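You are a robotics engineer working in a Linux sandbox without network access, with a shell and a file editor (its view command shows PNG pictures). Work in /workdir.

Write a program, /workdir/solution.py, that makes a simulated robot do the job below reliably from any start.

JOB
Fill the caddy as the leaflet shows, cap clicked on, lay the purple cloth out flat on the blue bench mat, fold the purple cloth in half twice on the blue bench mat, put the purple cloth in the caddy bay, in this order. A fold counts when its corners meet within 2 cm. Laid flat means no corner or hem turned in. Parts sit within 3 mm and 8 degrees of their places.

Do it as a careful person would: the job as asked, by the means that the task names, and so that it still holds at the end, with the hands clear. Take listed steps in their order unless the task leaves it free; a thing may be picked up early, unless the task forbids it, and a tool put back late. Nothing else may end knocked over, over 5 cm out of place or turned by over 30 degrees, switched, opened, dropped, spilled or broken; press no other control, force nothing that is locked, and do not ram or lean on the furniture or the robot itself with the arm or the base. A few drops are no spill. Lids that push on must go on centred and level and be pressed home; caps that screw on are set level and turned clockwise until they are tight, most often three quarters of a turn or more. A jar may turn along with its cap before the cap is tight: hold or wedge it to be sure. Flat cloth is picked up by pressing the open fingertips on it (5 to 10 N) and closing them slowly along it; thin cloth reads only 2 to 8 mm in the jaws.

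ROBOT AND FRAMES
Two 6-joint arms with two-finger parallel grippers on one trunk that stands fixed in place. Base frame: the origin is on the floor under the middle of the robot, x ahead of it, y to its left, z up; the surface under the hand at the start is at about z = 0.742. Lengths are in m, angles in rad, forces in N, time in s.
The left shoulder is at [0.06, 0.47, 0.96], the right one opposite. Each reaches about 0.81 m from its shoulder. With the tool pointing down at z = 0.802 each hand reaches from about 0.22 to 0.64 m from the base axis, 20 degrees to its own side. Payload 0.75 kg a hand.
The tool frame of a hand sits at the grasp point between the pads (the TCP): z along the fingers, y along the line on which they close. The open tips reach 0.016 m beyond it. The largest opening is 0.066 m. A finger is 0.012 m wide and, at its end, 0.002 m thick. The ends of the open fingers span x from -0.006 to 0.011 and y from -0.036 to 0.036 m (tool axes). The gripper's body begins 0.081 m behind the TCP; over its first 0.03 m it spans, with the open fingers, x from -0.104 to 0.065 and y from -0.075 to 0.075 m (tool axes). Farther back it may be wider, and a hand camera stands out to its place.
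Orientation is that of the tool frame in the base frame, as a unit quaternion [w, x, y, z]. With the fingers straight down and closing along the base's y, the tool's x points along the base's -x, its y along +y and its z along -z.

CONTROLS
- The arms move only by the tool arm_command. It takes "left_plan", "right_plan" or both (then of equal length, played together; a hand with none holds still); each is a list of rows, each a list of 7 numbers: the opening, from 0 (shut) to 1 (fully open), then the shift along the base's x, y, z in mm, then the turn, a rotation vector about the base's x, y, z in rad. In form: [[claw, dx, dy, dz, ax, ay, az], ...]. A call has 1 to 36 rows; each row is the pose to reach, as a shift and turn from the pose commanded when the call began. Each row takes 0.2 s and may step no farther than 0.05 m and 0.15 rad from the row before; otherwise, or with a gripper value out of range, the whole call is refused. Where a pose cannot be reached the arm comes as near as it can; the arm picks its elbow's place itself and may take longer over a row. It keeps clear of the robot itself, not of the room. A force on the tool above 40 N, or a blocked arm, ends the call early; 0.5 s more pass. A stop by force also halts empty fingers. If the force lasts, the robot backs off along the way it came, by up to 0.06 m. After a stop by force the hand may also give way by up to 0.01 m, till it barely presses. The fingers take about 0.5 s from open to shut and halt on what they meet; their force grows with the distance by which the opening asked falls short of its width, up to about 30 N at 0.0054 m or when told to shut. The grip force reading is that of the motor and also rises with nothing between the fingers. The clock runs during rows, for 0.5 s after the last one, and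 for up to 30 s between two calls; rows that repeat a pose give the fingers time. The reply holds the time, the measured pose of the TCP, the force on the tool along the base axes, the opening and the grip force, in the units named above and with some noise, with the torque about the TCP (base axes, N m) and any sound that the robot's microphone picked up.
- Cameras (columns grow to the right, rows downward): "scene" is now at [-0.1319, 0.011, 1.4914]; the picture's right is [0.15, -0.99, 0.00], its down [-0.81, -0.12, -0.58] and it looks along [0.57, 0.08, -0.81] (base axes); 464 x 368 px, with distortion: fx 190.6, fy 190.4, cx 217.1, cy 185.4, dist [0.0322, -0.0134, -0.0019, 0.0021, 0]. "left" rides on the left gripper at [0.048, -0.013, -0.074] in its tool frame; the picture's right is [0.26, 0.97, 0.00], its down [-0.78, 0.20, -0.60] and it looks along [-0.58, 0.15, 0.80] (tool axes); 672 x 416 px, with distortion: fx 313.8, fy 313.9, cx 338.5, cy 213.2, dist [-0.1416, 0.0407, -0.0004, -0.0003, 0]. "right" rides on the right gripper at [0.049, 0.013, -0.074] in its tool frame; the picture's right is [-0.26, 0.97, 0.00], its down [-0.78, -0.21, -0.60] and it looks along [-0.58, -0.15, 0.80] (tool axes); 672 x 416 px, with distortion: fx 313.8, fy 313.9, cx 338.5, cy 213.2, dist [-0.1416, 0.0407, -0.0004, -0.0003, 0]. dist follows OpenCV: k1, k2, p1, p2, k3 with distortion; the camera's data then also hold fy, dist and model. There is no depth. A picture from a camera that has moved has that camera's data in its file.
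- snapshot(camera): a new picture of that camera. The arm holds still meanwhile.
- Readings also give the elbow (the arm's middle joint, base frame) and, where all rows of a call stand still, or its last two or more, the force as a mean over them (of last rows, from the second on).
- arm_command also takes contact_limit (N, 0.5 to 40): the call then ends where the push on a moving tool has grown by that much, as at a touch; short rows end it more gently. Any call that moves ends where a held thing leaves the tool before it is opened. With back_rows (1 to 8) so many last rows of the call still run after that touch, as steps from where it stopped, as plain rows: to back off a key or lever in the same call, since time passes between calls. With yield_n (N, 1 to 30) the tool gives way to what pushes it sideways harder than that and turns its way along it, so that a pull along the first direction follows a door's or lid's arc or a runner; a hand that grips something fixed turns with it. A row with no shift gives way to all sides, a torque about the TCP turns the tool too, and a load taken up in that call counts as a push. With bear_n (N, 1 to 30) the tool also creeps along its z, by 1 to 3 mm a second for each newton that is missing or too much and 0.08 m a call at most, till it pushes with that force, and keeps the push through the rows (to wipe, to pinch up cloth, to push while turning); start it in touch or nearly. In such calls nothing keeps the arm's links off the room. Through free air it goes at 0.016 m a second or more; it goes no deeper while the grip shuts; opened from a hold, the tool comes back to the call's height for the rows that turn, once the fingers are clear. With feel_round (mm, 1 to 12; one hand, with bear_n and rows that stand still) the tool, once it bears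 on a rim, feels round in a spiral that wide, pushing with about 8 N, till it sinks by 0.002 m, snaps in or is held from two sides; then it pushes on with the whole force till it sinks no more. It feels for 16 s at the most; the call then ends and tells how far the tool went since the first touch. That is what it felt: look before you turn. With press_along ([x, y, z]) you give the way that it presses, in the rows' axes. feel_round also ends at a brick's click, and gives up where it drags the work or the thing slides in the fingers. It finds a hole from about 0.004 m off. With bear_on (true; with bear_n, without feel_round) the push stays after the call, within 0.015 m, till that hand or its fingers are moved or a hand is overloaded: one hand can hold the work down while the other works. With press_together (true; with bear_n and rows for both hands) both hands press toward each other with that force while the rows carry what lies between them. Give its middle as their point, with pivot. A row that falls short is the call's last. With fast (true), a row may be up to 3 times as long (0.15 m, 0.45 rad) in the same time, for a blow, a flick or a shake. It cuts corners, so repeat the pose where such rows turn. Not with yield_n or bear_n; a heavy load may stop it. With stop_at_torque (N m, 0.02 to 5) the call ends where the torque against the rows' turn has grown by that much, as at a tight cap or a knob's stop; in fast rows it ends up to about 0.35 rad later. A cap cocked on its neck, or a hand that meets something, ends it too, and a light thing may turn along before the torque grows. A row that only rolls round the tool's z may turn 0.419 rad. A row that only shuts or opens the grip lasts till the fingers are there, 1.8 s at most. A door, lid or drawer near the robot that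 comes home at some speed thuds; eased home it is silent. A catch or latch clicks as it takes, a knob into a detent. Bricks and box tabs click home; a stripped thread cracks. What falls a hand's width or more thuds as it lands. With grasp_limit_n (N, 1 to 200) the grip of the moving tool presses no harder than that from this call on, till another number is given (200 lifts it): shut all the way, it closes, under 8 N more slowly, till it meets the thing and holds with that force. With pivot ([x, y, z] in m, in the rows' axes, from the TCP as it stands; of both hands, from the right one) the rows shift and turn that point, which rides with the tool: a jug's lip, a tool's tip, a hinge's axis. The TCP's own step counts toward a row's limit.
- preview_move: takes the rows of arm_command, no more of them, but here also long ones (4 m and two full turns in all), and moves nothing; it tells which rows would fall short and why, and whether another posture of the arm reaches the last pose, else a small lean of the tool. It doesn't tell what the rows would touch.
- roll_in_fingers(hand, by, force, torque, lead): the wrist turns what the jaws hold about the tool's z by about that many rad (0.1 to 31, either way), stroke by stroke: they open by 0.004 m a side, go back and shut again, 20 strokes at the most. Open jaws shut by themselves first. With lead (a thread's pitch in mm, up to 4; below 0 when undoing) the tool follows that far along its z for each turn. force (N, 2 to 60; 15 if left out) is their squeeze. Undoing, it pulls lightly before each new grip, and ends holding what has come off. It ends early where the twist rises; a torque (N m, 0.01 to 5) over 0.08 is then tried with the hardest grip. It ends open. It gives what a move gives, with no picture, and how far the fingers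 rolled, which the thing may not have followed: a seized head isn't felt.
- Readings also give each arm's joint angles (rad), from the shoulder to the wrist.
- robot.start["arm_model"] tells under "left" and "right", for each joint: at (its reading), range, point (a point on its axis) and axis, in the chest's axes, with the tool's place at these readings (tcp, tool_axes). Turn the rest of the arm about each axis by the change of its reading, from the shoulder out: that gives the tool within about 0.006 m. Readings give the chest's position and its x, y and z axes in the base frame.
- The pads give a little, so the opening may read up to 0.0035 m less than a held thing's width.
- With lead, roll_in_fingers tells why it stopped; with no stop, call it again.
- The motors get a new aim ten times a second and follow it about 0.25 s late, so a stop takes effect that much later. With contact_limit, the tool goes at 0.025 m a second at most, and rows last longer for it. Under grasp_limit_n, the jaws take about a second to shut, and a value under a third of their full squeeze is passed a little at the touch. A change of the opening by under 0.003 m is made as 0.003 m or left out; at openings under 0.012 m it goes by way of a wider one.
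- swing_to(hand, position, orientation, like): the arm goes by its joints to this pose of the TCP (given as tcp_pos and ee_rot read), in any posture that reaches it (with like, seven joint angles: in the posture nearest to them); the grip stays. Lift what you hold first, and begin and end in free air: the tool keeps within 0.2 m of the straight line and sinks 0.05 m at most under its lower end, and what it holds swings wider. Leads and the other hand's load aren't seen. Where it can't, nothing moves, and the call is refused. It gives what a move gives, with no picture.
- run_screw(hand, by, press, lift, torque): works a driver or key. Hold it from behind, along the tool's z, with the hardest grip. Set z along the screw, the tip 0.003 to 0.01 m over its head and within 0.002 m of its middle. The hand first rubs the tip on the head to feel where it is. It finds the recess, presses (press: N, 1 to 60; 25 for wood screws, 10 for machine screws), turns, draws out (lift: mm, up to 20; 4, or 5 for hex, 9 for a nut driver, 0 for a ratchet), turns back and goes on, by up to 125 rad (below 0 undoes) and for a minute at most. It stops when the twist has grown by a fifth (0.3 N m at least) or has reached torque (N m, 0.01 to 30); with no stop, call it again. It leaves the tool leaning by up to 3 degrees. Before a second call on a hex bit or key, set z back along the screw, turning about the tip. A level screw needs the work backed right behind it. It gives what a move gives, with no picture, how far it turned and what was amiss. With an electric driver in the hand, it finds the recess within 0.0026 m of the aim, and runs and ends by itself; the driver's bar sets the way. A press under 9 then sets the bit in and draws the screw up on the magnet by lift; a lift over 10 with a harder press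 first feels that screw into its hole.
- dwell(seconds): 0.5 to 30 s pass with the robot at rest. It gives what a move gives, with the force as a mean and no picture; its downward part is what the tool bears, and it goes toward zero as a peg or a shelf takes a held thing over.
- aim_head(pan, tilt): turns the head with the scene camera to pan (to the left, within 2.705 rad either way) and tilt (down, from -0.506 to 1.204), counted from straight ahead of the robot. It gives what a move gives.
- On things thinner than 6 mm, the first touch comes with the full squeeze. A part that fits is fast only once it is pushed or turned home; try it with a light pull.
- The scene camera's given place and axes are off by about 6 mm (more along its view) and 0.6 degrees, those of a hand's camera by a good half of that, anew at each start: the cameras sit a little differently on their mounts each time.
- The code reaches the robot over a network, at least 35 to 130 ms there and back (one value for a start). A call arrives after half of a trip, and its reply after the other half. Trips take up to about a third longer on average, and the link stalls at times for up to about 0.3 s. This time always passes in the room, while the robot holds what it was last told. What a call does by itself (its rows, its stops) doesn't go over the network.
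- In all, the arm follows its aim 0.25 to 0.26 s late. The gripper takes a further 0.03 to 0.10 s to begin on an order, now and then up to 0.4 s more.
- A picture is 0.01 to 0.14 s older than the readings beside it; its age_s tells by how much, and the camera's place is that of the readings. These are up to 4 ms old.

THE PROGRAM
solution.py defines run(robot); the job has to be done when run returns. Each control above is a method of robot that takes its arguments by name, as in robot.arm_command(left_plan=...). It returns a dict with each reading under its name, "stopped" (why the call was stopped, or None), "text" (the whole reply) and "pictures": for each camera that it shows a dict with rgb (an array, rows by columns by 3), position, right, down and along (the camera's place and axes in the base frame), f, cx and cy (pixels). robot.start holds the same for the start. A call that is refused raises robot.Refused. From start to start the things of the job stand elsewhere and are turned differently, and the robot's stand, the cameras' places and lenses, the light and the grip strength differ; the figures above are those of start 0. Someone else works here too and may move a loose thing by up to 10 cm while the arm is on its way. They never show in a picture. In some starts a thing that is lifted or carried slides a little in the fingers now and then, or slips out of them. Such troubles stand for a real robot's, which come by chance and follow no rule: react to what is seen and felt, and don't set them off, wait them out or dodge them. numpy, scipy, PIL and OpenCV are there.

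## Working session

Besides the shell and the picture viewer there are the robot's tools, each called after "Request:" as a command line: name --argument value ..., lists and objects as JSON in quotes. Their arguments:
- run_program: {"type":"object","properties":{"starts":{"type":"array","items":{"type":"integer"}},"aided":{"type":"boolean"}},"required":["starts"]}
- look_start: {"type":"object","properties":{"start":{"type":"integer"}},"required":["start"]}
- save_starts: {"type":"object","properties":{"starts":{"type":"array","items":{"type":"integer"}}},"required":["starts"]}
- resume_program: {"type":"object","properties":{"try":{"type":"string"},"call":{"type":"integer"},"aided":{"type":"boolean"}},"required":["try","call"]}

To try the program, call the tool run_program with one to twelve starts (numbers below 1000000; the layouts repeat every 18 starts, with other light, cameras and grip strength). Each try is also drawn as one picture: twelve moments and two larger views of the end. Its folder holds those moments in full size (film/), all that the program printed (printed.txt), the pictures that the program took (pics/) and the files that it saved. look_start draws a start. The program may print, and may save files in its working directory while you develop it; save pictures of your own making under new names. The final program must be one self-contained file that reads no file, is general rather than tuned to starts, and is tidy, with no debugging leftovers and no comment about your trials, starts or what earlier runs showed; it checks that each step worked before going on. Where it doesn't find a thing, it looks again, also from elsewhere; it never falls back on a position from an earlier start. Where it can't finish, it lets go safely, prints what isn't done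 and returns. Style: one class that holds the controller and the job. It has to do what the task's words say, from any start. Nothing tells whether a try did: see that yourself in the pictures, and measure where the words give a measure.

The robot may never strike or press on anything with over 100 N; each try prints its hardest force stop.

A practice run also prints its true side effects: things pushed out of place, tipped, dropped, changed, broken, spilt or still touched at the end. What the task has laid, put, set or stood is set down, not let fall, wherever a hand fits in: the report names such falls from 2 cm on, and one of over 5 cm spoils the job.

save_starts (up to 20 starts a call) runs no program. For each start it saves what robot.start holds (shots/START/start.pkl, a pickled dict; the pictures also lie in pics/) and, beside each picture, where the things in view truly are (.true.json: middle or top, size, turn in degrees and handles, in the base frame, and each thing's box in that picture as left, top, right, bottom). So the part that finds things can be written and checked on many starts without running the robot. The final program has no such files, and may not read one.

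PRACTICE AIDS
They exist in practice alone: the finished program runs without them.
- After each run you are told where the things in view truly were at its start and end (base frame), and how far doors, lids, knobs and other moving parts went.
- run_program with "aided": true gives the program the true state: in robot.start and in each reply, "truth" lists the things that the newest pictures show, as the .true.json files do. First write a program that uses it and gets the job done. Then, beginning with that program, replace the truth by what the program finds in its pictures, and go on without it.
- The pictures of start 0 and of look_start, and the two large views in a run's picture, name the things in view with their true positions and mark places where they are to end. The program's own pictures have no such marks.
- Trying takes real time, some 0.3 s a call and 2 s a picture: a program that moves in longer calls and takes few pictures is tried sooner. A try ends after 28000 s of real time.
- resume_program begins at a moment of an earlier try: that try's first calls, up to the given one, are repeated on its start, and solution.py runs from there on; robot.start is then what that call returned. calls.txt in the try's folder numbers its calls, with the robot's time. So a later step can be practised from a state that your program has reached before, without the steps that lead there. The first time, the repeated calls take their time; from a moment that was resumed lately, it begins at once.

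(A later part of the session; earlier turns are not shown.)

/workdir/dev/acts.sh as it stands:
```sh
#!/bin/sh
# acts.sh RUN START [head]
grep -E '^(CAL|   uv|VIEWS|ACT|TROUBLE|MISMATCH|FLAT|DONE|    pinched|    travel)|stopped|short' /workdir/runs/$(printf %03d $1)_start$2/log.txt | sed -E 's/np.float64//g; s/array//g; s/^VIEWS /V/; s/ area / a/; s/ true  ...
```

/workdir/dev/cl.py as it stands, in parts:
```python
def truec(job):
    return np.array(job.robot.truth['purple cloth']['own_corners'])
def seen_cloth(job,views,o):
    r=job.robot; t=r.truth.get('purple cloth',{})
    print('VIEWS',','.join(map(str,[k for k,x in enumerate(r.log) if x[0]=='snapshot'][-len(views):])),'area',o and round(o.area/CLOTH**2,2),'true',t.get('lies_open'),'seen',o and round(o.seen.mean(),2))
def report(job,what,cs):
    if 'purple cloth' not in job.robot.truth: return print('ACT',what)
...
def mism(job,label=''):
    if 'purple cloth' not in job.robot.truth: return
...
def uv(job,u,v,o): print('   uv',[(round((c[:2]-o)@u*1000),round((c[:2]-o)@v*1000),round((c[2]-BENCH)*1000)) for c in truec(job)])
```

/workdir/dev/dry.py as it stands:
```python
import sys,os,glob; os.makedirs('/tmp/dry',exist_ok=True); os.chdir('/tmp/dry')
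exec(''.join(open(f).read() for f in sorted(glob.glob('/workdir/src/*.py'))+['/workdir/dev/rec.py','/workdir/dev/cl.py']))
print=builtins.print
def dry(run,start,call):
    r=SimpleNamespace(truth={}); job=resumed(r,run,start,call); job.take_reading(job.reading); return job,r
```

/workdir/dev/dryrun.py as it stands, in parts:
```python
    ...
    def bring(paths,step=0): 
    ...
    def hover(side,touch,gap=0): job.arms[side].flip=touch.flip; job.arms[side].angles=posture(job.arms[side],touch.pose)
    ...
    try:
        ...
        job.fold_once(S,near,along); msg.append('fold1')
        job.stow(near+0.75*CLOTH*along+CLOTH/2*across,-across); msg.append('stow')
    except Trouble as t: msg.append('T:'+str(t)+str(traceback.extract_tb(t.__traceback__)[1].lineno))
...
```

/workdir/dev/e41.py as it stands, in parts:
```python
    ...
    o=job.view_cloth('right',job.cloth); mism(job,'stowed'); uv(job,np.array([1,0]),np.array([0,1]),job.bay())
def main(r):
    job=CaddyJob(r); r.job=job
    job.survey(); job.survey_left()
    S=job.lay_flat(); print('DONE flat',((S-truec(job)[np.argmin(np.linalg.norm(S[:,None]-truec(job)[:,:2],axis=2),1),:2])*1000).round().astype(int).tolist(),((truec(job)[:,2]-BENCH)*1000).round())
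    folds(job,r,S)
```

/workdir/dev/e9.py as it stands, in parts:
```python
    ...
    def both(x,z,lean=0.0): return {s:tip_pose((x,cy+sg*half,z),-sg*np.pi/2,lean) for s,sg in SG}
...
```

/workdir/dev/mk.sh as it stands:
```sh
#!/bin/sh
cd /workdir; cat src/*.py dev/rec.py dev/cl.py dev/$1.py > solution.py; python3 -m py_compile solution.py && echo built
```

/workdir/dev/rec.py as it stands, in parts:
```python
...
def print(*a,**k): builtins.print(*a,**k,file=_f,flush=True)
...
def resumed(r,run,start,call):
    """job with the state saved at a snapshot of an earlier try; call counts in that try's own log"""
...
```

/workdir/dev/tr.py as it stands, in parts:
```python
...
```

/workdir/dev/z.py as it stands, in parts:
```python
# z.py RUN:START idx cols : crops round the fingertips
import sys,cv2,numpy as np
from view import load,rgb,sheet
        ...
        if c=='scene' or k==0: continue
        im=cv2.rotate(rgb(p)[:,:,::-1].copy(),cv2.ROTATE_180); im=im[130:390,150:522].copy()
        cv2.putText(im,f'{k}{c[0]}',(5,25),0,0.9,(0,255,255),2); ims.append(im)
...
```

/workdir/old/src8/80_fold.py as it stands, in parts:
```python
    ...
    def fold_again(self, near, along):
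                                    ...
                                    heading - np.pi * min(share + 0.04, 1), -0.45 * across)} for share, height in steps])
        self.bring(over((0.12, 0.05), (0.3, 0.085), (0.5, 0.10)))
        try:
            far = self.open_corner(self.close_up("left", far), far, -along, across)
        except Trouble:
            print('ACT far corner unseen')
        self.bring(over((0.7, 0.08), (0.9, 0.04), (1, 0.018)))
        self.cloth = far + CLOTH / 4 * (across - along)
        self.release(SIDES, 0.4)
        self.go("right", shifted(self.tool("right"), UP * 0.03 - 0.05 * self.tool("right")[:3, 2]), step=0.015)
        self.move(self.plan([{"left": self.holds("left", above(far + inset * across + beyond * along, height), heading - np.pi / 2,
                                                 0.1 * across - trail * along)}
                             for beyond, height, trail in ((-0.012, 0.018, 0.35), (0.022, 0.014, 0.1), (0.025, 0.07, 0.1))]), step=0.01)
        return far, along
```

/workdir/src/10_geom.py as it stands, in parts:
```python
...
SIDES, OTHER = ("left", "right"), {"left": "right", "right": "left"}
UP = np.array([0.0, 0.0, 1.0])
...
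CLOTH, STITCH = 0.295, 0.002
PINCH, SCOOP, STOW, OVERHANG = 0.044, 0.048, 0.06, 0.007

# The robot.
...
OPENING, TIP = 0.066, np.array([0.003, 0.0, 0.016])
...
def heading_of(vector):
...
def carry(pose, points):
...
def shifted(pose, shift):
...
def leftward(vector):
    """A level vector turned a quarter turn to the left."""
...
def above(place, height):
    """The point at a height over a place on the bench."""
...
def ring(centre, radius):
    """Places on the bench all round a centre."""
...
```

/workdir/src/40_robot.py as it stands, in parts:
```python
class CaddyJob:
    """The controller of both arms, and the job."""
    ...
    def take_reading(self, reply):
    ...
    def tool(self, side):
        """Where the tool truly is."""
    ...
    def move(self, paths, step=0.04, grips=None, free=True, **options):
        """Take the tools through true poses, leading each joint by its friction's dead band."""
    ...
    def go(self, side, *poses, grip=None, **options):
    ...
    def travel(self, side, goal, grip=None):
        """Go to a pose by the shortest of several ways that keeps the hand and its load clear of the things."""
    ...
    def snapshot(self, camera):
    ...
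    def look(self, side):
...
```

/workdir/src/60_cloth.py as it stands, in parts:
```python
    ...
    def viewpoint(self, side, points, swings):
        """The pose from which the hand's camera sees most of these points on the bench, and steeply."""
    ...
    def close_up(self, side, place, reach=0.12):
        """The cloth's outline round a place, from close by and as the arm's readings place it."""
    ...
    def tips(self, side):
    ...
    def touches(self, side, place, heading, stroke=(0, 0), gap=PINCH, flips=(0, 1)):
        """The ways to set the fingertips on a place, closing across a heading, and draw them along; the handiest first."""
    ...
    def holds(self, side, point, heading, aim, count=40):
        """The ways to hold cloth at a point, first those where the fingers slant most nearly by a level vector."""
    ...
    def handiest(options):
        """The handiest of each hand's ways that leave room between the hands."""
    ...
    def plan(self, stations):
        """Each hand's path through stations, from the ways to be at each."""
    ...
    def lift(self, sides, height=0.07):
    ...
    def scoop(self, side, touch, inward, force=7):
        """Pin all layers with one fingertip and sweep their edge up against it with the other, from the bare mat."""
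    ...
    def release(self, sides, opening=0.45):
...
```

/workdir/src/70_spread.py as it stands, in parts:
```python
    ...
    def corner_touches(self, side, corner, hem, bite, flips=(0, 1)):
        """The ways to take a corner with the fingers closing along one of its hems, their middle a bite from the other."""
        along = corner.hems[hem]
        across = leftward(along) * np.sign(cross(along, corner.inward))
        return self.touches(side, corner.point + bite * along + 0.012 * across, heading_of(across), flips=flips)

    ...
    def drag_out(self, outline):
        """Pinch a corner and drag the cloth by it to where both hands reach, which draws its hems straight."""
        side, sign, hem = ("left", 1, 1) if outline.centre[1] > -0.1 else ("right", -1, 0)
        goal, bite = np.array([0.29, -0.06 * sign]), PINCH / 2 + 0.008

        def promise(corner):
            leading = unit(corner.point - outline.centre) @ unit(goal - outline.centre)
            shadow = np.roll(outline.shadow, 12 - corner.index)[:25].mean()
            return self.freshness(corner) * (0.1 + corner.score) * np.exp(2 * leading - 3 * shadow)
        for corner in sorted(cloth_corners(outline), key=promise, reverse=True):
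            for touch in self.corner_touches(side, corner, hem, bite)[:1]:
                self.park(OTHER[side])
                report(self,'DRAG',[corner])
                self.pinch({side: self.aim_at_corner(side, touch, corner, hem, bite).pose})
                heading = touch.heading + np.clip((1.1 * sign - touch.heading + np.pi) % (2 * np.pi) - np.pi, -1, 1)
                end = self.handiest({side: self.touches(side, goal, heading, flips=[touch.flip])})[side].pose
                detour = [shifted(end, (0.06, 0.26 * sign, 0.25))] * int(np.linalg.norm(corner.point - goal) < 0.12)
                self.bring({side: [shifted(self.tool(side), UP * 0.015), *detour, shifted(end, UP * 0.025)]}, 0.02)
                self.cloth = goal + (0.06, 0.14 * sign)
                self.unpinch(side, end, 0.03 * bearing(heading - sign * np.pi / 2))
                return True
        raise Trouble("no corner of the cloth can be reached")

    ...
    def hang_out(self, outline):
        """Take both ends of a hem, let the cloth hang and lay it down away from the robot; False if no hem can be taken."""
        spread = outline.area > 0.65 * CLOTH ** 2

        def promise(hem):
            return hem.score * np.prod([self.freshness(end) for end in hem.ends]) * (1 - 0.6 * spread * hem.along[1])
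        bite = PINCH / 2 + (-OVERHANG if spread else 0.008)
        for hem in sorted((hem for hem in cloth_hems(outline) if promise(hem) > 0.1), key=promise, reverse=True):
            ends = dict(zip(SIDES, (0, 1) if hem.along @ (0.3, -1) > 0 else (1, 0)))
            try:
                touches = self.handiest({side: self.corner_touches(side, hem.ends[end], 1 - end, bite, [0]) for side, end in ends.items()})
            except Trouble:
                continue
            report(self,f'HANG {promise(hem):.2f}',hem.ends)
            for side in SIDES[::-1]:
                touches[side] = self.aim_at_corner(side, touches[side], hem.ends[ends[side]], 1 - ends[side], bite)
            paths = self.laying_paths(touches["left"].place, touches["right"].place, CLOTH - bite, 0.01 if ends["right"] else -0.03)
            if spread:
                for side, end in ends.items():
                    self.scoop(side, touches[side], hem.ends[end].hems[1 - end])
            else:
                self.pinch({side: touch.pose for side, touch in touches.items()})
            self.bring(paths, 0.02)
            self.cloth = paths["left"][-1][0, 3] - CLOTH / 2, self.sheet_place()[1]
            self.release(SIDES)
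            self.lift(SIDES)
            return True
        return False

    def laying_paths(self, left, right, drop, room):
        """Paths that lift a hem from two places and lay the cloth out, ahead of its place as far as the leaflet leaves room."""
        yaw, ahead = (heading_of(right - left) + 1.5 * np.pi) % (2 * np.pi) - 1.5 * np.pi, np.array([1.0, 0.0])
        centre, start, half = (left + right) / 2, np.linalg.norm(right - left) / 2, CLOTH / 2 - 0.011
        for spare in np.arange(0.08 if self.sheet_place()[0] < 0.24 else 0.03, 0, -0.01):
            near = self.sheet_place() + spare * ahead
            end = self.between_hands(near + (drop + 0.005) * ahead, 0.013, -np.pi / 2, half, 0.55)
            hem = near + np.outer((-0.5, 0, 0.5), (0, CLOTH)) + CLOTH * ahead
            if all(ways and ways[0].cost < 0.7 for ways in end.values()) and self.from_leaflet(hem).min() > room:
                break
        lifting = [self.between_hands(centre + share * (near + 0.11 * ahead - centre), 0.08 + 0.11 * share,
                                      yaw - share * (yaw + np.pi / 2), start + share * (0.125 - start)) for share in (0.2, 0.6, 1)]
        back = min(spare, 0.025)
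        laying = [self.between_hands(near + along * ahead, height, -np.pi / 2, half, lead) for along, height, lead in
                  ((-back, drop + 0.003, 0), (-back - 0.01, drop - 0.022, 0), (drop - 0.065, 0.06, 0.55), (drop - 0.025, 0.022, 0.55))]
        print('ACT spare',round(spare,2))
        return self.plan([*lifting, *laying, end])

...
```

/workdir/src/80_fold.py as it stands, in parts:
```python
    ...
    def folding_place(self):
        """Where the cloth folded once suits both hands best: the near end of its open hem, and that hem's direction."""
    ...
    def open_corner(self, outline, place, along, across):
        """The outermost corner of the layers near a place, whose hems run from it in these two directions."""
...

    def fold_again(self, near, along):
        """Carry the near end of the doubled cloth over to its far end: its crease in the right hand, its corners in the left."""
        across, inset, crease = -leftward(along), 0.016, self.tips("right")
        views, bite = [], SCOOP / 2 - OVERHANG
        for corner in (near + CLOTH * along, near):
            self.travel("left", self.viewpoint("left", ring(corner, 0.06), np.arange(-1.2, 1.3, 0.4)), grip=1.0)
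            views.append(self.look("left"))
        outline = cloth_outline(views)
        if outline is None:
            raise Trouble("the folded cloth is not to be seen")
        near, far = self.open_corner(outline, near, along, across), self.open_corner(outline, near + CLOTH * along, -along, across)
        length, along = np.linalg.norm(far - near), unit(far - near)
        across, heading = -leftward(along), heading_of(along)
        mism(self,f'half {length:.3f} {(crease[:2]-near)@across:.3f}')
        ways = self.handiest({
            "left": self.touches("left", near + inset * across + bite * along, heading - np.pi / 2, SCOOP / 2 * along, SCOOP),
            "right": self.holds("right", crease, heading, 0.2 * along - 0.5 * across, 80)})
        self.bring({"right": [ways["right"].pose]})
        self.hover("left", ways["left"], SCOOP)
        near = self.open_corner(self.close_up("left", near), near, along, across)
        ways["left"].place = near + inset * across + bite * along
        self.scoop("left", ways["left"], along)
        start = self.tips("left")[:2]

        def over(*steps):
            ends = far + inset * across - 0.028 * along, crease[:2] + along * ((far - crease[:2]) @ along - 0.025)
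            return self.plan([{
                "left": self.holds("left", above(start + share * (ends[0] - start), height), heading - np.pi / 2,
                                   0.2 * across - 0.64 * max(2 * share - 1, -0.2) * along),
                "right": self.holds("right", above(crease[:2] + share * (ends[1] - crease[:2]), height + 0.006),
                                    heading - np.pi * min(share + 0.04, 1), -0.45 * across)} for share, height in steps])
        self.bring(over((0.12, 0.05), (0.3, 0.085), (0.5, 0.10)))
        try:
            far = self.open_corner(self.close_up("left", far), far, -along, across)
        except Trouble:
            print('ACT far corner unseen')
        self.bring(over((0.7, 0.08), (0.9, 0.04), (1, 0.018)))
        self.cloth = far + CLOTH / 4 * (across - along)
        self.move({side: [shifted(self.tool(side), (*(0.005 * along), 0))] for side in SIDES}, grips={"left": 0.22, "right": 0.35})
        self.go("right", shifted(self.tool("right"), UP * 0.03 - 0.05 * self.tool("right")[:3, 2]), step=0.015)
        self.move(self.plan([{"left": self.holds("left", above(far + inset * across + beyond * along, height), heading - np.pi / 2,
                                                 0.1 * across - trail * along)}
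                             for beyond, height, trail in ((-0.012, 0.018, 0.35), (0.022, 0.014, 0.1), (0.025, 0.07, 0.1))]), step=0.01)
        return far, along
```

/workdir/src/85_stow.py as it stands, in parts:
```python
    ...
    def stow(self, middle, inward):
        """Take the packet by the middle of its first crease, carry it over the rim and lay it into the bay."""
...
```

```bash
cd /workdir; python3 - <<'E'
def sub(f,a,b,n=1):
    s=open(f).read(); assert a in s,(f,a); open(f,'w').write(s.replace(a,b,n))
f='src/70_spread.py'
sub(f,'''        """The ways to take a corner with the fingers closing along one of its hems, their middle a bite from the other."""''',
'''        """The ways to take a corner with the fingers closing along one of its hems; bite is their middle's place along both."""''')
sub(f,"corner.point + bite * along + 0.012 * across","corner.point + bite[0] * along + bite[1] * across")
sub(f,"goal, bite = np.array([0.29, -0.06 * sign]), PINCH / 2 + 0.008","goal, bite = np.array([0.29, -0.06 * sign]), PINCH_BITE")
sub(f,"bite = PINCH / 2 + (-OVERHANG if spread else 0.008)","bite, drop = (SCOOP_BITE, CLOTH - 0.01) if spread else (PINCH_BITE, CLOTH - 0.03)")
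sub(f,"CLOTH - bite, 0.01","drop, 0.01")
sub(f,"if promise(hem) > 0.1)","if promise(hem) > (0.02 if spread else 0.1))")
sub(f,"(drop + 0.005) * ahead, 0.013,","(drop + 0.002) * ahead, 0.02,")
sub(f,"(drop - 0.025, 0.022, 0.55)","(drop - 0.025, 0.026, 0.55)")
sub('src/10_geom.py','PINCH, SCOOP, STOW, OVERHANG = 0.044, 0.048, 0.06, 0.007','PINCH, SCOOP, STOW, OVERHANG = 0.044, 0.048, 0.06, 0.007\nPINCH_BITE, SCOOP_BITE = (PINCH / 2 + 0.008, 0.012), (PINCH / 2 - OVERHANG, 0.005)')
f='src/80_fold.py'
s=open(f).read(); i=s.index('        ways = self.handiest({\n            "left": self.touches("left", near + inset')
s=s[:i]+'''        ways = self.handiest({
            "left": self.touches("left", near + inset * along + bite * across, heading, SCOOP / 2 * across, SCOOP),
            "right": self.holds("right", crease, heading, 0.2 * along - 0.6 * across, 80)})
        self.bring({"right": [ways["right"].pose]})
        self.hover("left", ways["left"], SCOOP)
        near = self.open_corner(self.close_up("left", near), near, along, across)
        ways["left"].place = near + inset * along + bite * across
        self.scoop("left", ways["left"], across)
        start = self.tips("left")[:2]

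        def over(*steps):
            ends = far + (SCOOP - OVERHANG - 0.004) * across - 0.008 * along, crease[:2] + along * ((far - crease[:2]) @ along - 0.025)
            return self.plan([{
                "left": self.holds("left", above(start + share * (ends[0] - start), height), heading,
                                   0.2 * across - 0.64 * max(2 * share - 1, -0.2) * along),
                "right": self.holds("right", above(crease[:2] + share * (ends[1] - crease[:2]), height + 0.006),
                                    heading - np.pi * min(share + 0.04, 1), -0.55 * across)} for share, height in steps])
        self.bring(over((0.12, 0.05), (0.3, 0.085), (0.5, 0.10)))
        try:
            far = self.open_corner(self.close_up("left", far), far, -along, across)
        except Trouble:
            print('ACT far corner unseen')
        self.bring(over((0.7, 0.08), (0.9, 0.04), (1, 0.018)))
        self.cloth = far + CLOTH / 4 * (across - along)
        self.release(["right"], 0.35)
        self.go("right", shifted(self.tool("right"), UP * 0.03 - 0.05 * self.tool("right")[:3, 2]), step=0.015)
        for share in (1, 2, 3):
            self.go("left", shifted(self.tool("left"), (*(-0.006 * across), 0)), grip=0.2 * share)
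        self.go("left", shifted(self.tool("left"), (*(0.02 * along), 0.004)), shifted(self.tool("left"), (*(0.025 * along), 0.06)), step=0.01)
        return far, along
'''
s=s.replace("across, inset, crease = -leftward(along), 0.016,","across, inset, crease = -leftward(along), 0.007,")
open(f,'w').write(s)
open('dev/e42.py','w').write('''def main(r):
    job=resumed(r,67,55,104); near,along=job.folding_place(); across=-leftward(along); job.take_reading(r.start)
    far,along=job.fold_again(near,along); across=-leftward(along)
    job.travel('left',job.viewpoint('left',ring(far,0.03),np.arange(-1.2,1.3,0.4))); job.look('left'); mism(job,'packet'); uv(job,along,across,far)
''')
E
grep -n snapshot runs/067_start55/log.txt | sed -n 22,30p; sed -n 100,108p runs/067_start55/calls.txt | cut -c1-80; cd dev; python3 - <<'E'
s=open('dryrun.py').read()
s=s.replace("        job.stow(near","""        job.viewpoint=nop; cloth_outline=lambda v:1; job.open_corner=lambda o,p,a,b:p; job.close_up=nop; job.tips=lambda side:above(near+(0.135*across+0.014*along if side=='right' else 0.045*across),0.02)
        job.fold_again(near,along); msg.append('fold2'); job.tips=lambda side:carry(job.tool(side),TIP)
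        job.stow(near""")
open('dryrun.py','w').write(s)
E
python3 dryrun.py
```

```text
90:  #64 snapshot {'camera': 'left'}
117:  #87 snapshot {'camera': 'left'}
120:  #89 snapshot {'camera': 'left'}
126:  #91 snapshot {'camera': 'left'}
129:  #93 snapshot {'camera': 'right'}
142:  #104 snapshot {'camera': 'left'}
145:  #106 snapshot {'camera': 'left'}
150:  #109 snapshot {'camera': 'left'}
164:  #121 snapshot {'camera': 'left'}
100 272.7 s arm_command
101 274.3 s arm_command
102 276.3 s arm_command
103 279.9 s arm_command
104 280.0 s snapshot
105 283.6 s arm_command
106 283.6 s snapshot
107 286.8 s arm_command
108 293.8 s arm_command
0 ACT spare 0.03 lay fold1 fold2 stow
1 ACT spare 0.08 lay fold1 fold2 stow
2 ACT spare 0.07 lay fold1 fold2 stow
3 ACT spare 0.08 lay fold1 fold2 stow
4 ACT spare 0.08 lay fold1 fold2 stow
5 ACT spare 0.03 lay fold1 T:the hands cannot get there1558
6 ACT spare 0.07 lay fold1 T:the hands cannot get there1558
7 ACT spare 0.08 lay fold1 fold2 stow
8 ACT spare 0.08 lay fold1 fold2 stow
9 ACT spare 0.08 lay fold1 fold2 stow
10 ACT spare 0.03 lay fold1 fold2 stow
11 ACT spare 0.03 lay fold1 fold2 stow
12 ACT spare 0.08 lay fold1 fold2 stow
13 ACT spare 0.07 lay fold1 fold2 stow
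14 ACT spare 0.01 lay fold1 fold2 stow
15 ACT spare 0.05 lay fold1 fold2 stow
16 ACT spare 0.02 lay fold1 fold2 stow
17 ACT spare 0.08 lay fold1 fold2 stow
```

```bash
cd /workdir; sh dev/mk.sh e42
```

```text
built
```

Request:
resume_program --try "067_start55" --call 104 --aided true

```text
start 55: the program ran to its end; ended at 336 s after 29 calls; force stops 0; side effects: none; picture: runs/068_start55/film.png
truly, at the start (base frame, m): screen cleaner bottle middle [0.648, -0.327, 0.791], turned -80.0 degrees; swab tube middle [0.531, -0.343, 0.784], turned -100.0 degrees; dust brush middle [0.499, -0.453, 0.793], turned -108.0 degrees; spray cap middle [0.611, -0.434, 0.756], turned 99.0 degrees; purple cloth middle [0.441, 0.315, 0.755], its own corners [[0.45, 0.382, 0.748], [0.411, 0.316, 0.741], [0.44, 0.197, 0.741], [0.53, 0.372, 0.741]], 24% lying open; blue bench mat top [0.455, -0.15, 0.742], turned -90.0 degrees; caddy bay top [0.301, -0.335, 0.746], turned -90.0 degrees; cleaning caddy middle [0.335, -0.335, 0.757], turned -90.0 degrees; slim battery middle [0.53, -0.665, 0.756], turned -90.0 degrees
truly, at the end (base frame, m): screen cleaner bottle middle [0.648, -0.327, 0.791], turned -80.0 degrees; swab tube middle [0.531, -0.343, 0.784], turned -100.0 degrees; dust brush middle [0.499, -0.453, 0.793], turned -108.0 degrees; spray cap middle [0.611, -0.434, 0.756], turned 99.0 degrees; purple cloth middle [0.472, 0.049, 0.748], its own corners [[0.461, 0.136, 0.743], [0.479, 0.118, 0.759], [0.473, 0.131, 0.773], [0.457, 0.136, 0.744]], 23% lying open; blue bench mat top [0.455, -0.15, 0.742], turned -90.0 degrees; caddy bay top [0.301, -0.335, 0.746], turned -90.0 degrees; leaflet middle [0.69, -0.021, 0.875], turned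 -98.0 degrees; cleaning caddy middle [0.335, -0.335, 0.757], turned -90.0 degrees
```

```bash
cd /workdir; sh dev/acts.sh 68 55 99 100; cd dev; python3 tr.py 68 55 5 29 1,2 | cut -c1-100; python3 z.py 68:55 1-29 3
```

```text
MISMATCH half 0.303 0.133 [3, 6, 292, 293, 297, 297] z [1, 2, 4, 1]|p scoop 0.0033|far corner unseen|MISMATCH packet [4, 20, 30, 32, 33, 33] z [1, 17, 31, 2]|   uv [(-12, 0, 1), (-9, 25, 17), (-6, 11, 31), (-15, -3, 2)]|
5 gap 66.0 tip [227, -39, 166] [[14, 3, -164], [12, 4, -162]]
6 gap 47.9 tip [247, -52, 63] [[-8, -3, -61], [-10, -3, -59]]
8 gap 47.9 tip [250, -54, 10] [[-12, -5, -8], [-14, -4, -6]]
9 gap 48.5 tip [250, -54, 1] [[-11, -5, 1], [-13, -4, 3]]
10 gap 41.6 tip [254, -63, 1] [[-17, -5, 1], [-14, -7, 2]]
11 gap 34.7 tip [255, -64, 1] [[-17, -5, 1], [-14, -8, 6]]
12 gap 27.1 tip [256, -65, 1] [[-11, -3, 0], [-13, -6, 9]]
13 gap 19.5 tip [257, -67, 1] [[-8, -2, 0], [-11, -7, 11]]
14 gap 8.3 tip [261, -74, 2] [[-3, -1, 3], [-6, -7, 11]]
15 gap 5.9 tip [262, -75, 2] [[-2, -1, 4], [-4, -10, 5]]
16 gap 5.9 tip [262, -76, 2] [[-2, -1, 5], [-4, -10, 5]]
17 gap 3.3 tip [263, -77, 2] [[-1, -1, 4], [-2, -8, 4]]
18 gap 3.3 tip [269, -81, 18] [[-1, -1, 4], [-2, -8, 3]]
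19 gap 3.3 tip [376, 9, 97] [[-2, -2, 5], [-3, -9, 4]]
21 gap 3.3 tip [484, 108, 17] [[-2, 2, 8], [-3, -5, 11]]
22 gap 3.3 tip [484, 108, 17] [[-2, 2, 8], [-4, -4, 11]]
23 gap 3.3 tip [484, 108, 17] [[-3, 2, 8], [-4, -5, 11]]
24 gap 13.2 tip [481, 115, 17] [[-3, 0, 0], [-8, -4, 12]]
25 gap 26.1 tip [478, 118, 17] [[1, 1, 0], [-13, 4, 14]]
26 gap 39.3 tip [474, 122, 18] [[6, 1, -1], [-7, 5, 13]]
27 gap 39.3 tip [493, 139, 78] [[7, -25, -61], [-7, -21, -47]]
28 gap 39.3 tip [459, 137, 225] [[25, -11, -208], [15, -1, -194]]
```

View /workdir/pics/a.png

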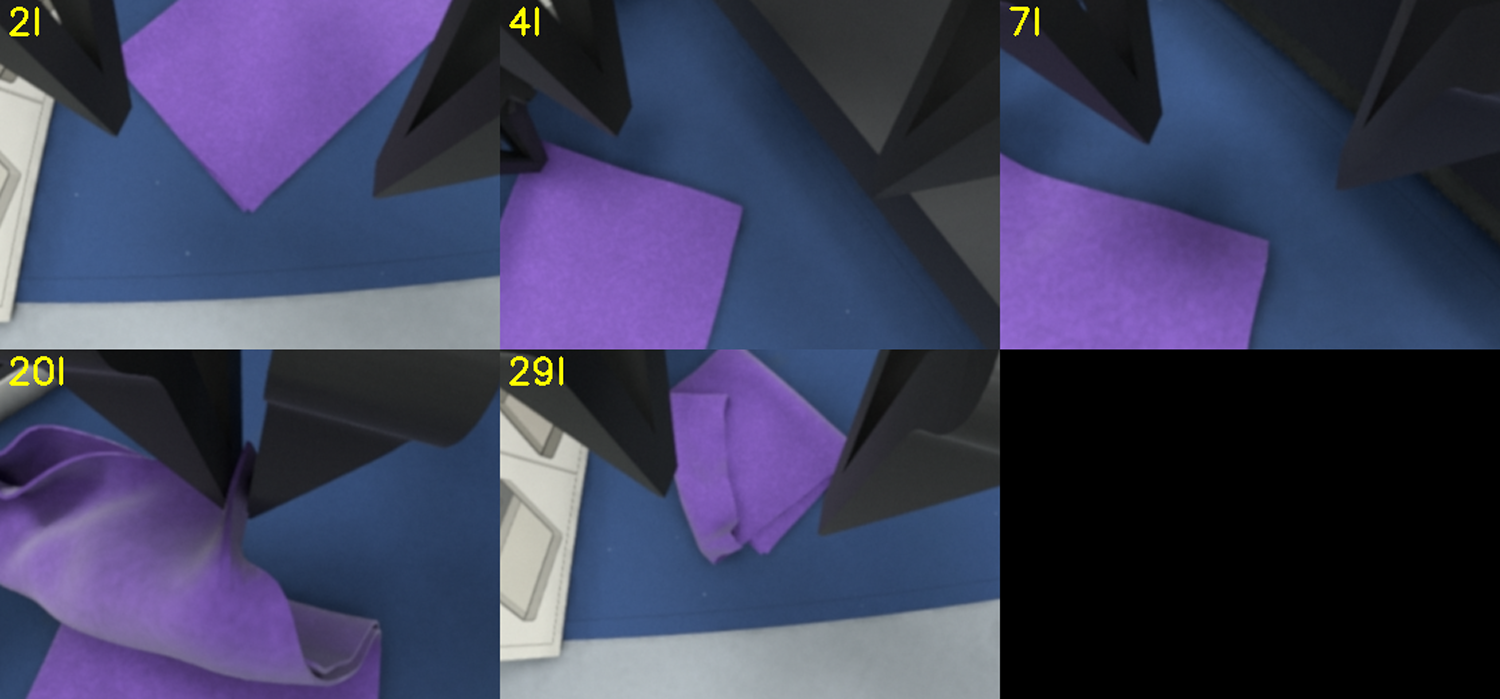

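```bash
cd /workdir; grep -o "^def [a-z0-9_]*([^)]*)" old/cl7.py | tr '\n' ' ' | cut -c1-1200; echo; sed -n '/^def fold2/,/^def /p' old/cl7.py | cut -c1-220 | head -40; ls dev/e*.py | tr '\n' ' '
```

```text
def near(outline,p) def inside(o,p) def bopts(job,s,c,right,point=None) def drag(job,r,c,goal,hg,s='left') def hang(job,r,o,C,cy,x0,ks=(2,3) def both(job,cy,x,z,lean=0.0,half=0.136,tilt=0.0) def lay(job,r,cy,x0,tilt=0.6,half=0.138,h=0.028) def corners_now(job,r) def see(job,r,c,side='left') def place(job) def slide(job,pts,shifts,heads,force=5) def pk(job) def hem_near(job,s,p) def etest(job,r,s,p,inw,opening,outside,force=6,tilt=0.0) def mism(C) def release(job,sides,w=0.4) def fold1(job,r,o,C,cy,xs=0.28,tilt=-0.3,h=0.015) def rect(o) def one(T,p,h,lean,tilt) def fold2(job,r,o,off=0.0,force=6,s='right',tilt=0.3,h=0.015) def pl(job) def ptest(job,r,s,p,h,force,lift=0.10) def hold_pose(point,heading,flip,lean,tilt) def hold_opts(job,s,point,heading,flip,lean=0.2,tilt=0.0,obstacles=None,n=25) def two(job,flips,c,yaw,half,z,lean=0.2,tilt=0.0) def tips(job,s) def lay2(job,r,F,half,a=(0.29,-0.03) def laydown(job,F,half,end,Y,lean,length=0.13,via=2,tilt=-0.3,h=0.018) def quad(o) def laydown2(job,F,half,end,Y,lean,way=1,length=0.13,via=2,tilt=-0.3,h=0.018) def scoop(job,r,s,p,inw,opening=0.056,outside=0.010,tilt=0.06,force=8,share=0.5,lift=0.05,pics=True,h=None) def stow(job,r,T,depth=0.1

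def fold2(job,r,o,off=0.0,force=6,s='right',tilt=0.3,h=0.015):
    c,u=rect(o); v=np.array([u[1],-u[0]])
    T=job.touches(s,c+off*v,heading_of(v))[0]; job.T2=T; print('   T',T.point,round(T.heading,2),T.flip,round(T.lean,1))
    job.travel(s,shifted(T.pose,UP*0.07),grip=PINCH/OPENING)
    job.pinch({s:T.pose},force); job.snapshot(s)
    x,y=T.point[:2]; P=lambda dy,z,t=0.0: one(T,(x,y+dy,BENCH+z),0.0,T.lean,t)
    job.go(s,P(0,0.16),P(0.08,0.16),step=0.02); mism(corners_now(job,r)); job.snapshot(s)
    job.go(s,P(0.06,0.125),P(-0.04,0.04,tilt),P(-0.08,h,tilt),step=0.015); mism(corners_now(job,r))
    release(job,[s]); job.lift([s],0.07)
def pl(job): job.travel('left',tool_pose((0.3,0.45,1.0)))
def fold2h(job,r,N,M,inset,end,raise_=0.025):
    v=unit(M-N); u=np.array([-v[1],v[0]]); job.u,job.v,job.N=u,v,N
    O={'left':job.touches('left',N+v*0.01,heading_of(v)),'right':job.touches('right',M-v*inset,heading_of(-v))}
    T=job.pair_up(O); print('   pair',[(t.point,round(t.heading,2),t.flip,round(t.lean,1),round(t.cost,2)) for t in T.values()]); job.T=T
    job.travel('right',shifted(T['right'].pose,UP*0.05),grip=PINCH/OPENING)
    job.pinch({'right':T['right'].pose}); job.lift(['right'],raise_)
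    job.travel('left',shifted(T['left'].pose,UP*0.045-np.r_[v,0]*0.02),grip=PINCH/OPENING)
    view=job.look('left'); view.pose=job.tool('left')@job.arms['left'].mount; uv(corners(r),u,v,N)
    o=cloth_outline([view],N-0.12,N+0.12,0.001); P=o.points[o.seen]-N
    P=P[(np.abs(P@u)<0.035)&(P@v<0.05)]; d=np.median((P@v)[np.abs(P@u)>0.012]); print('hem',d)
    pose=touch_pose(T['left'],np.r_[N+v*(d+0.003),BENCH+0.002])
    job.go('left',shifted(pose,UP*0.012-np.r_[v,0]*0.004),step=0.015)
    job.press({'left':pose},6,level=True); job.snapshot('left')
    job.pinch({'left':pose}); job.snapshot('left'); uv([tips(job,'left'),tips(job,'right')],u,v,N); uv(corners(r),u,v,N)
    laydown2(job,{s:T[s].flip for s in SIDES},(0.1475-0.006-inset)/2,end,heading_of(v),0.5,way=-1); job.snapshot('right'); uv(corners(r),u,v,N); pl(job)
    o,C=see(job,r,np.array(end)+0.07*u,'right'); mism(C)
def sled(job,r,T,s='right',lead=0.058):
def fold2n(job,r,N,M,end,opening=0.05,inset=0.014):
    v=unit(M-N); u=np.array([-v[1],v[0]]); job.u,job.v,job.N=u,v,N; Y=heading_of(v); ob=job.obstacles()
    L=scoop(job,r,'left',N,v,opening=opening,outside=0.007,tilt=0.06,force=7,lift=0.03); uv(corners(r),u,v,N); uv([tips(job,'left')],u,v,N)
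    p=tips(job,'left')-np.r_[v,0]*0.012; p[2]=BENCH+0.02
    job.go('left',opts(job,'left',p,L.heading,L.flip,0.55*v,ob,1)[0].pose,step=0.015)
    R=job.pair_up({'left':[SimpleNamespace(cost=0,pose=job.tool('left'))],'right':job.touches('right',M-v*inset,Y+np.pi)})['right']; print(R.flip,R.lean)
    job.travel('right',shifted(R.pose,UP*0.05),grip=PINCH/OPENING); job.snapshot('right'); job.pinch({'right':R.pose}); uv([tips(job,'left'),tips(job,'right')],u,v,N); job.snapshot('right')
    H={'left':(L.heading-Y,L.flip),'right':(np.pi,R.flip)}; job.H=H
    laydown3(job,H,(0.1475-inset-(opening-0.007)+0.004)/2,end,Y,way=-1); job.snapshot('right'); uv(corners(r),u,v,N); pl(job)
    o,C=see(job,r,np.array(end)+0.07*u,'right'); mism(C)
def sq_opts(job,s,P,d,depth,offs=(0,0.2,-0.2,0.35,-0.35),gap=0.058):
dev/e1.py dev/e10.py dev/e11.py dev/e12.py dev/e13.py dev/e14.py dev/e15.py dev/e16.py dev/e17.py dev/e18.py dev/e19.py dev/e2.py dev/e20.py dev/e21.py dev/e22.py dev/e23.py dev/e24.py dev/e25.py dev/e26.py dev/e27.py dev/e28.py dev/e29.py dev/e3.py dev/e30.py dev/e31.py dev/e32.py dev/e33.py dev/e34.py dev/e35.py dev/e36.py dev/e37.py dev/e38.py dev/e4.py dev/e40.py dev/e41.py dev/e42.py dev/e5.py dev/e6.py dev/e7.py dev/e8.py dev/e9.py 
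```

```bash
cd /workdir; python3 - <<'E'
old=open('old/src8/80_fold.py').read(); cur=open('src/80_fold.py').read()
s=cur[:cur.index('    def fold_again')]+old[old.index('    def fold_again'):]
s=s[:s.index('        self.release(SIDES, 0.4)')]+'''        self.release(SIDES, 0.3)
        self.move({side: [shifted(self.tool(side), UP * 0.02 - 0.04 * self.tool(side)[:3, 2])] for side in SIDES}, step=0.015)
        return far, along

    def stroke_corner(self, far, along, height):
        """Pass the shut fingers low over the packet's corners, which lays down what still stands up."""
        across = -leftward(along)
        self.move(self.plan([{"left": self.holds("left", above(far + 0.012 * across + beyond * along, level), heading_of(-across),
                                                 0.1 * across + 0.1 * along)}
                             for beyond, level in ((-0.05, 0.055), (-0.055, height), (0.02, height), (0.025, 0.06))]),
                  step=0.01, grips={"left": 0.0})
'''
s=s.replace('heading_of(-across),\n','heading_of(along) - np.pi / 2,\n')
open('src/80_fold.py','w').write(s)
open('dev/e42.py','w').write('''def main(r):
    job=resumed(r,67,55,104); near,along=job.folding_place(); across=-leftward(along); job.take_reading(r.start)
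    far,along=job.fold_again(near,along); across=-leftward(along); job.look('left'); uv(job,along,across,far)
    for h in (0.024,0.018,0.013):
        job.stroke_corner(far,along,h); job.look('left'); uv(job,along,across,far)
    job.travel('left',job.viewpoint('left',ring(far,0.03),np.arange(-1.2,1.3,0.4)),grip=1.0); job.look('left'); mism(job,'packet'); uv(job,along,across,far)
''')
E
sh dev/mk.sh e42
```

```text
built
```

Request:
resume_program --try "067_start55" --call 104 --aided true

```text
start 55: the program ran to its end; ended at 348 s after 29 calls; force stops 0; side effects: none; picture: runs/069_start55/film.png
truly, at the start (base frame, m): screen cleaner bottle middle [0.648, -0.327, 0.791], turned -80.0 degrees; swab tube middle [0.531, -0.343, 0.784], turned -100.0 degrees; dust brush middle [0.499, -0.453, 0.793], turned -108.0 degrees; spray cap middle [0.611, -0.434, 0.756], turned 99.0 degrees; purple cloth middle [0.441, 0.315, 0.755], its own corners [[0.45, 0.382, 0.748], [0.411, 0.316, 0.741], [0.44, 0.197, 0.741], [0.53, 0.372, 0.741]], 24% lying open; blue bench mat top [0.455, -0.15, 0.742], turned -90.0 degrees; caddy bay top [0.301, -0.335, 0.746], turned -90.0 degrees; cleaning caddy middle [0.335, -0.335, 0.757], turned -90.0 degrees; slim battery middle [0.53, -0.665, 0.756], turned -90.0 degrees
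truly, at the end (base frame, m): screen cleaner bottle middle [0.648, -0.327, 0.791], turned -80.0 degrees; swab tube middle [0.531, -0.343, 0.784], turned -100.0 degrees; dust brush middle [0.499, -0.453, 0.793], turned -108.0 degrees; spray cap middle [0.611, -0.434, 0.756], turned 99.0 degrees; purple cloth middle [0.454, 0.035, 0.748], its own corners [[0.468, 0.135, 0.743], [0.42, 0.036, 0.757], [0.477, 0.126, 0.76], [0.458, 0.135, 0.743]], 26% lying open; blue bench mat top [0.455, -0.15, 0.742], turned -90.0 degrees; caddy bay top [0.301, -0.335, 0.746], turned -90.0 degrees; leaflet middle [0.69, -0.021, 0.875], turned -98.0 degrees; cleaning caddy middle [0.335, -0.335, 0.757], turned -90.0 degrees
```

```bash
cd /workdir; sh dev/acts.sh 69 55 99 100; cd dev; python3 tr.py 69 55 17 29 1,2 | cut -c1-100; python3 z.py 69:55 18-35 3
```

```text
MISMATCH half 0.303 0.134 [3, 6, 293, 293, 297, 297] z [1, 2, 4, 1]|p scoop 0.0026|   uv [(0, 9, 1), (-99, 57, 15), (2, 22, 18), (-7, 3, 1)]|   uv [(0, 9, 1), (-99, 57, 15), (2, 22, 18), (-7, 3, 1)]|   uv [(0, 9, 1), (-99, 57, 15), (2, 22, 18), (-7, 3, 1)]|   uv [(0, 9, 1), (-99, 57, 15), (2, 22, 18), (-7, 3, 1)]|MISMATCH packet [10, 21, 27, 107, 107, 111] z [1, 15, 18, 1]|   uv [(0, 9, 1), (-99, 57, 15), (2, 22, 18), (-7, 3, 1)]|
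18 gap 2.3 tip [449, 109, 20] [[-71, -36, -6], [0, 10, 4]]
19 gap 20.5 tip [450, 110, 20] [[-71, -37, -5], [30, -5, -1]]
20 gap 20.5 tip [467, 133, 69] [[-98, -44, -54], [4, -12, -51]]
22 gap 0.0 tip [486, 150, 59] [[-122, -51, -44], [-22, -14, -41]]
24 gap 0.0 tip [489, 149, 59] [[-125, -45, -44], [-24, -10, -41]]
26 gap 0.0 tip [488, 148, 60] [[-123, -45, -45], [-23, -10, -42]]
28 gap 66.0 tip [449, 134, 239] [[2, -102, -224], [29, 1, -221]]
```

View /workdir/pics/a.png

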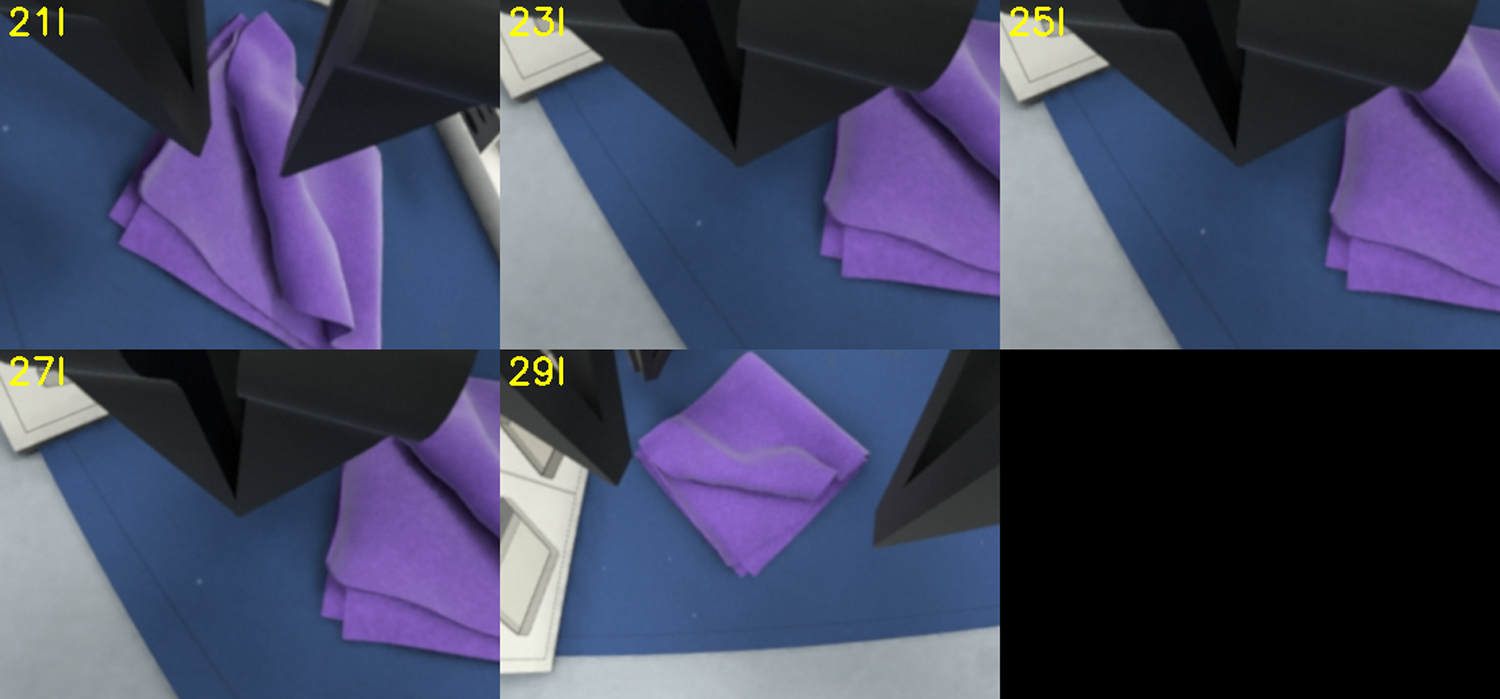

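```bash
cd /workdir/dev; python3 tr.py 69 55 6 19 1,2 | cut -c1-80; grep -E '^  #(8|9|1[0-7]) ' ../runs/069_start55/log.txt | sed -E 's/.*(#[0-9]+).*(F=[^]]*\] gap=[0-9.]+ gf=[0-9.]+).*/\1 \2/' | tr '\n' '|'; echo; python3 tr.py 67 55 109 121 1,2 | cut -c1-80; grep -E '^  #11[0-9] ' ../runs/067_start55/log.txt | sed -E 's/.*(#[0-9]+).*(F=[^]]*\] gap=[0-9.]+ gf=[0-9.]+).*/\1 \2/' | tr '\n' '|'
```

```text
6 gap 47.9 tip [257, -44, 63] [[-16, 9, -61], [-16, 11, -59]]
8 gap 47.9 tip [256, -49, 14] [[-12, 12, -12], [-14, 11, -11]]
9 gap 47.9 tip [257, -53, 11] [[-12, 14, -9], [-14, 13, -8]]
10 gap 40.9 tip [259, -47, 2] [[-17, 11, -1], [-17, 9, 0]]
11 gap 34.0 tip [260, -48, 1] [[-14, 9, 1], [-14, 10, 3]]
12 gap 26.7 tip [261, -47, 1] [[-10, 8, 0], [-11, 10, 2]]
13 gap 19.1 tip [264, -45, 1] [[-7, 8, 0], [-7, 10, 2]]
14 gap 2.6 tip [274, -39, 2] [[-1, 9, -1], [0, 10, 1]]
15 gap 2.6 tip [280, -33, 7] [[-7, 1, 5], [1, 9, 1]]
16 gap 2.6 tip [367, 39, 98] [[-101, -48, -68], [0, 9, 2]]
18 gap 2.3 tip [449, 109, 20] [[-71, -36, -6], [1, 10, 4]]
#8 F=[-2.5, 6.1, 3.7] gap=0.0479 gf=0.0|#9 F=[-1.5, 4.1, 6.9] gap=0.0479 gf=0.1|#10 F=[-1.9, 1.4, 4.9] gap=0.0409 gf=0.6|#11 F=[-3.4, 3.8, 6.8] gap=0.034 gf=0.0|#12 F=[-3.1, -1.6, 8.8] gap=0.0267 gf=0.1|#13 F=[-1.7, -5.5, 8.1] gap=0.0191 gf=0.1|#14 F=[-3.2, -5.9, 8.1] gap=0.0026 gf=24.1|#15 F=[2.3, -6.1, -1.8] gap=0.0026 gf=24.5|#16 F=[-5.5, -3.2, -0.2] gap=0.0026 gf=9.6|  #17 snapshot {'camera': 'left'}|
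110 gap 47.9 tip [257, -49, 14] [[-13, 12, -12], [-13, 13, -10]]
111 gap 47.9 tip [255, -50, 6] [[-12, 10, -4], [-14, 9, -3]]
112 gap 40.9 tip [256, -47, 1] [[-15, 9, 1], [-17, 8, 2]]
113 gap 31.4 tip [259, -46, 1] [[-14, 10, 1], [-14, 9, 5]]
114 gap 23.8 tip [262, -45, 1] [[-10, 8, 2], [-10, 9, 5]]
115 gap 15.8 tip [265, -42, 1] [[-5, 7, 3], [-6, 9, 4]]
116 gap 7.3 tip [271, -39, 2] [[-1, 8, 2], [-2, 9, 3]]
117 gap 3.0 tip [274, -36, 2] [[0, 8, 2], [0, 8, 3]]
118 gap 2.3 tip [275, -36, 2] [[0, 8, 2], [1, 8, 3]]
119 gap 2.3 tip [279, -32, 6] [[1, 8, 2], [0, 8, 3]]
120 gap 2.3 tip [368, 39, 101] [[0, 8, 3], [0, 9, 4]]
#110 F=[-1.7, 5.3, 4.2] gap=0.0479 gf=0.0|#111 F=[-2.6, 6.2, 4.5] gap=0.0479 gf=0.0|#112 F=[-2.0, -0.4, 8.4] gap=0.0409 gf=0.1|#113 F=[-2.4, -1.2, 7.3] gap=0.0314 gf=0.1|#114 F=[-1.5, -3.1, 8.8] gap=0.0238 gf=0.1|#115 F=[-1.0, -6.4, 6.6] gap=0.0158 gf=0.0|#116 F=[-1.9, -6.1, 8.6] gap=0.0073 gf=7.5|#117 F=[-0.9, -6.4, 7.3] gap=0.003 gf=5.5|#118 F=[-1.4, -6.0, 7.8] gap=0.0023 gf=23.6|#119 F=[2.3, -6.2, -1.9] gap=0.0023 gf=24.3|
```

```bash
cd /workdir; cat > dev/e43.py <<'E'
def main(r):
    job=resumed(r,67,55,104); near,along=job.folding_place(); across=-leftward(along); job.take_reading(r.start)
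    def bear(self,*a,_b=CaddyJob.bear,**k):
        d=_b(self,*a,**k); r.snapshot(camera='left'); return d
    CaddyJob.bear=bear
    def scoop(self,*a,_s=CaddyJob.scoop,**k):
        _s(self,*a,**k); r.snapshot(camera='left'); self.lift(['left'],0.02); r.snapshot(camera='left')
    CaddyJob.scoop=scoop
    far,along=job.fold_again(near,along); across=-leftward(along); job.look('left'); uv(job,along,across,far)
E
sh dev/mk.sh e43; sed -i 's/im=im\[130:390,150:522\].copy()/im=cv2.resize(im[eval(os.environ.get("Z","np.s_[130:390,150:522]"))],None,fx=float(os.environ.get("F",1)),fy=float(os.environ.get("F",1)))/; s/^import sys,cv2/import os,sys,cv2/' dev/z.py
```

```text
built
```

Request:
resume_program --try "067_start55" --call 104 --aided true

```text
start 55: the program ran to its end; ended at 329 s after 34 calls; force stops 0; side effects: none; picture: runs/070_start55/film.png
truly, at the start (base frame, m): screen cleaner bottle middle [0.648, -0.327, 0.791], turned -80.0 degrees; swab tube middle [0.531, -0.343, 0.784], turned -100.0 degrees; dust brush middle [0.499, -0.453, 0.793], turned -108.0 degrees; spray cap middle [0.611, -0.434, 0.756], turned 99.0 degrees; purple cloth middle [0.441, 0.315, 0.755], its own corners [[0.45, 0.382, 0.748], [0.411, 0.316, 0.741], [0.44, 0.197, 0.741], [0.53, 0.372, 0.741]], 24% lying open; blue bench mat top [0.455, -0.15, 0.742], turned -90.0 degrees; caddy bay top [0.301, -0.335, 0.746], turned -90.0 degrees; cleaning caddy middle [0.335, -0.335, 0.757], turned -90.0 degrees; slim battery middle [0.53, -0.665, 0.756], turned -90.0 degrees
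truly, at the end (base frame, m): screen cleaner bottle middle [0.648, -0.327, 0.791], turned -80.0 degrees; swab tube middle [0.531, -0.343, 0.784], turned -100.0 degrees; dust brush middle [0.499, -0.453, 0.793], turned -108.0 degrees; spray cap middle [0.611, -0.434, 0.756], turned 99.0 degrees; purple cloth middle [0.453, 0.033, 0.748], its own corners [[0.469, 0.135, 0.743], [0.403, 0.05, 0.747], [0.46, 0.13, 0.764], [0.462, 0.135, 0.743]], 26% lying open; blue bench mat top [0.455, -0.15, 0.742], turned -90.0 degrees; caddy bay top [0.301, -0.335, 0.746], turned -90.0 degrees; leaflet middle [0.69, -0.021, 0.875], turned -98.0 degrees; cleaning caddy middle [0.335, -0.335, 0.757], turned -90.0 degrees; red scrap tray middle [0.38, 0.57, 0.754], turned -90.0 degrees
```

```bash
cd /workdir; sh dev/acts.sh 70 55 99 100; cd dev; python3 tr.py 70 55 8 39 1,2 | cut -c1-100; Z="np.s_[190:330,240:460]" F=2 python3 z.py 70:55 12-33 4 1600
```

```text
MISMATCH half 0.303 0.134 [3, 6, 293, 293, 297, 297] z [1, 2, 4, 1]|p scoop 0.0026|   uv [(0, 6, 1), (-104, 32, 5), (-10, 5, 22), (-5, 2, 1)]|
8 gap 47.9 tip [257, -48, 13] [[-13, 12, -11], [-16, 12, -10]]
9 gap 47.9 tip [258, -51, 9] [[-14, 13, -7], [-16, 12, -6]]
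11 gap 40.9 tip [259, -46, 1] [[-16, 9, 0], [-18, 9, 0]]
13 gap 33.7 tip [260, -47, 1] [[-13, 9, 0], [-15, 10, 1]]
15 gap 26.7 tip [262, -45, 1] [[-11, 7, 0], [-12, 9, 1]]
17 gap 19.1 tip [265, -43, 1] [[-7, 7, 0], [-7, 9, 2]]
19 gap 6.3 tip [274, -38, 2] [[-2, 8, -1], [-2, 10, 2]]
21 gap 3.3 tip [275, -36, 2] [[-1, 8, -1], [0, 9, 0]]
23 gap 2.6 tip [277, -35, 2] [[0, 8, -1], [0, 9, 0]]
25 gap 2.6 tip [281, -29, 6] [[-3, 1, -1], [1, 9, 0]]
27 gap 2.3 tip [283, -31, 27] [[-25, 6, -12], [1, 9, 0]]
29 gap 2.3 tip [369, 41, 98] [[-103, -67, -79], [0, 9, 2]]
31 gap 2.3 tip [451, 109, 19] [[-69, -17, -11], [0, 9, 3]]
32 gap 19.5 tip [452, 110, 17] [[-76, -14, -12], [-4, 1, 11]]
33 gap 19.5 tip [466, 132, 67] [[-101, -22, -62], [-6, 2, -45]]
```

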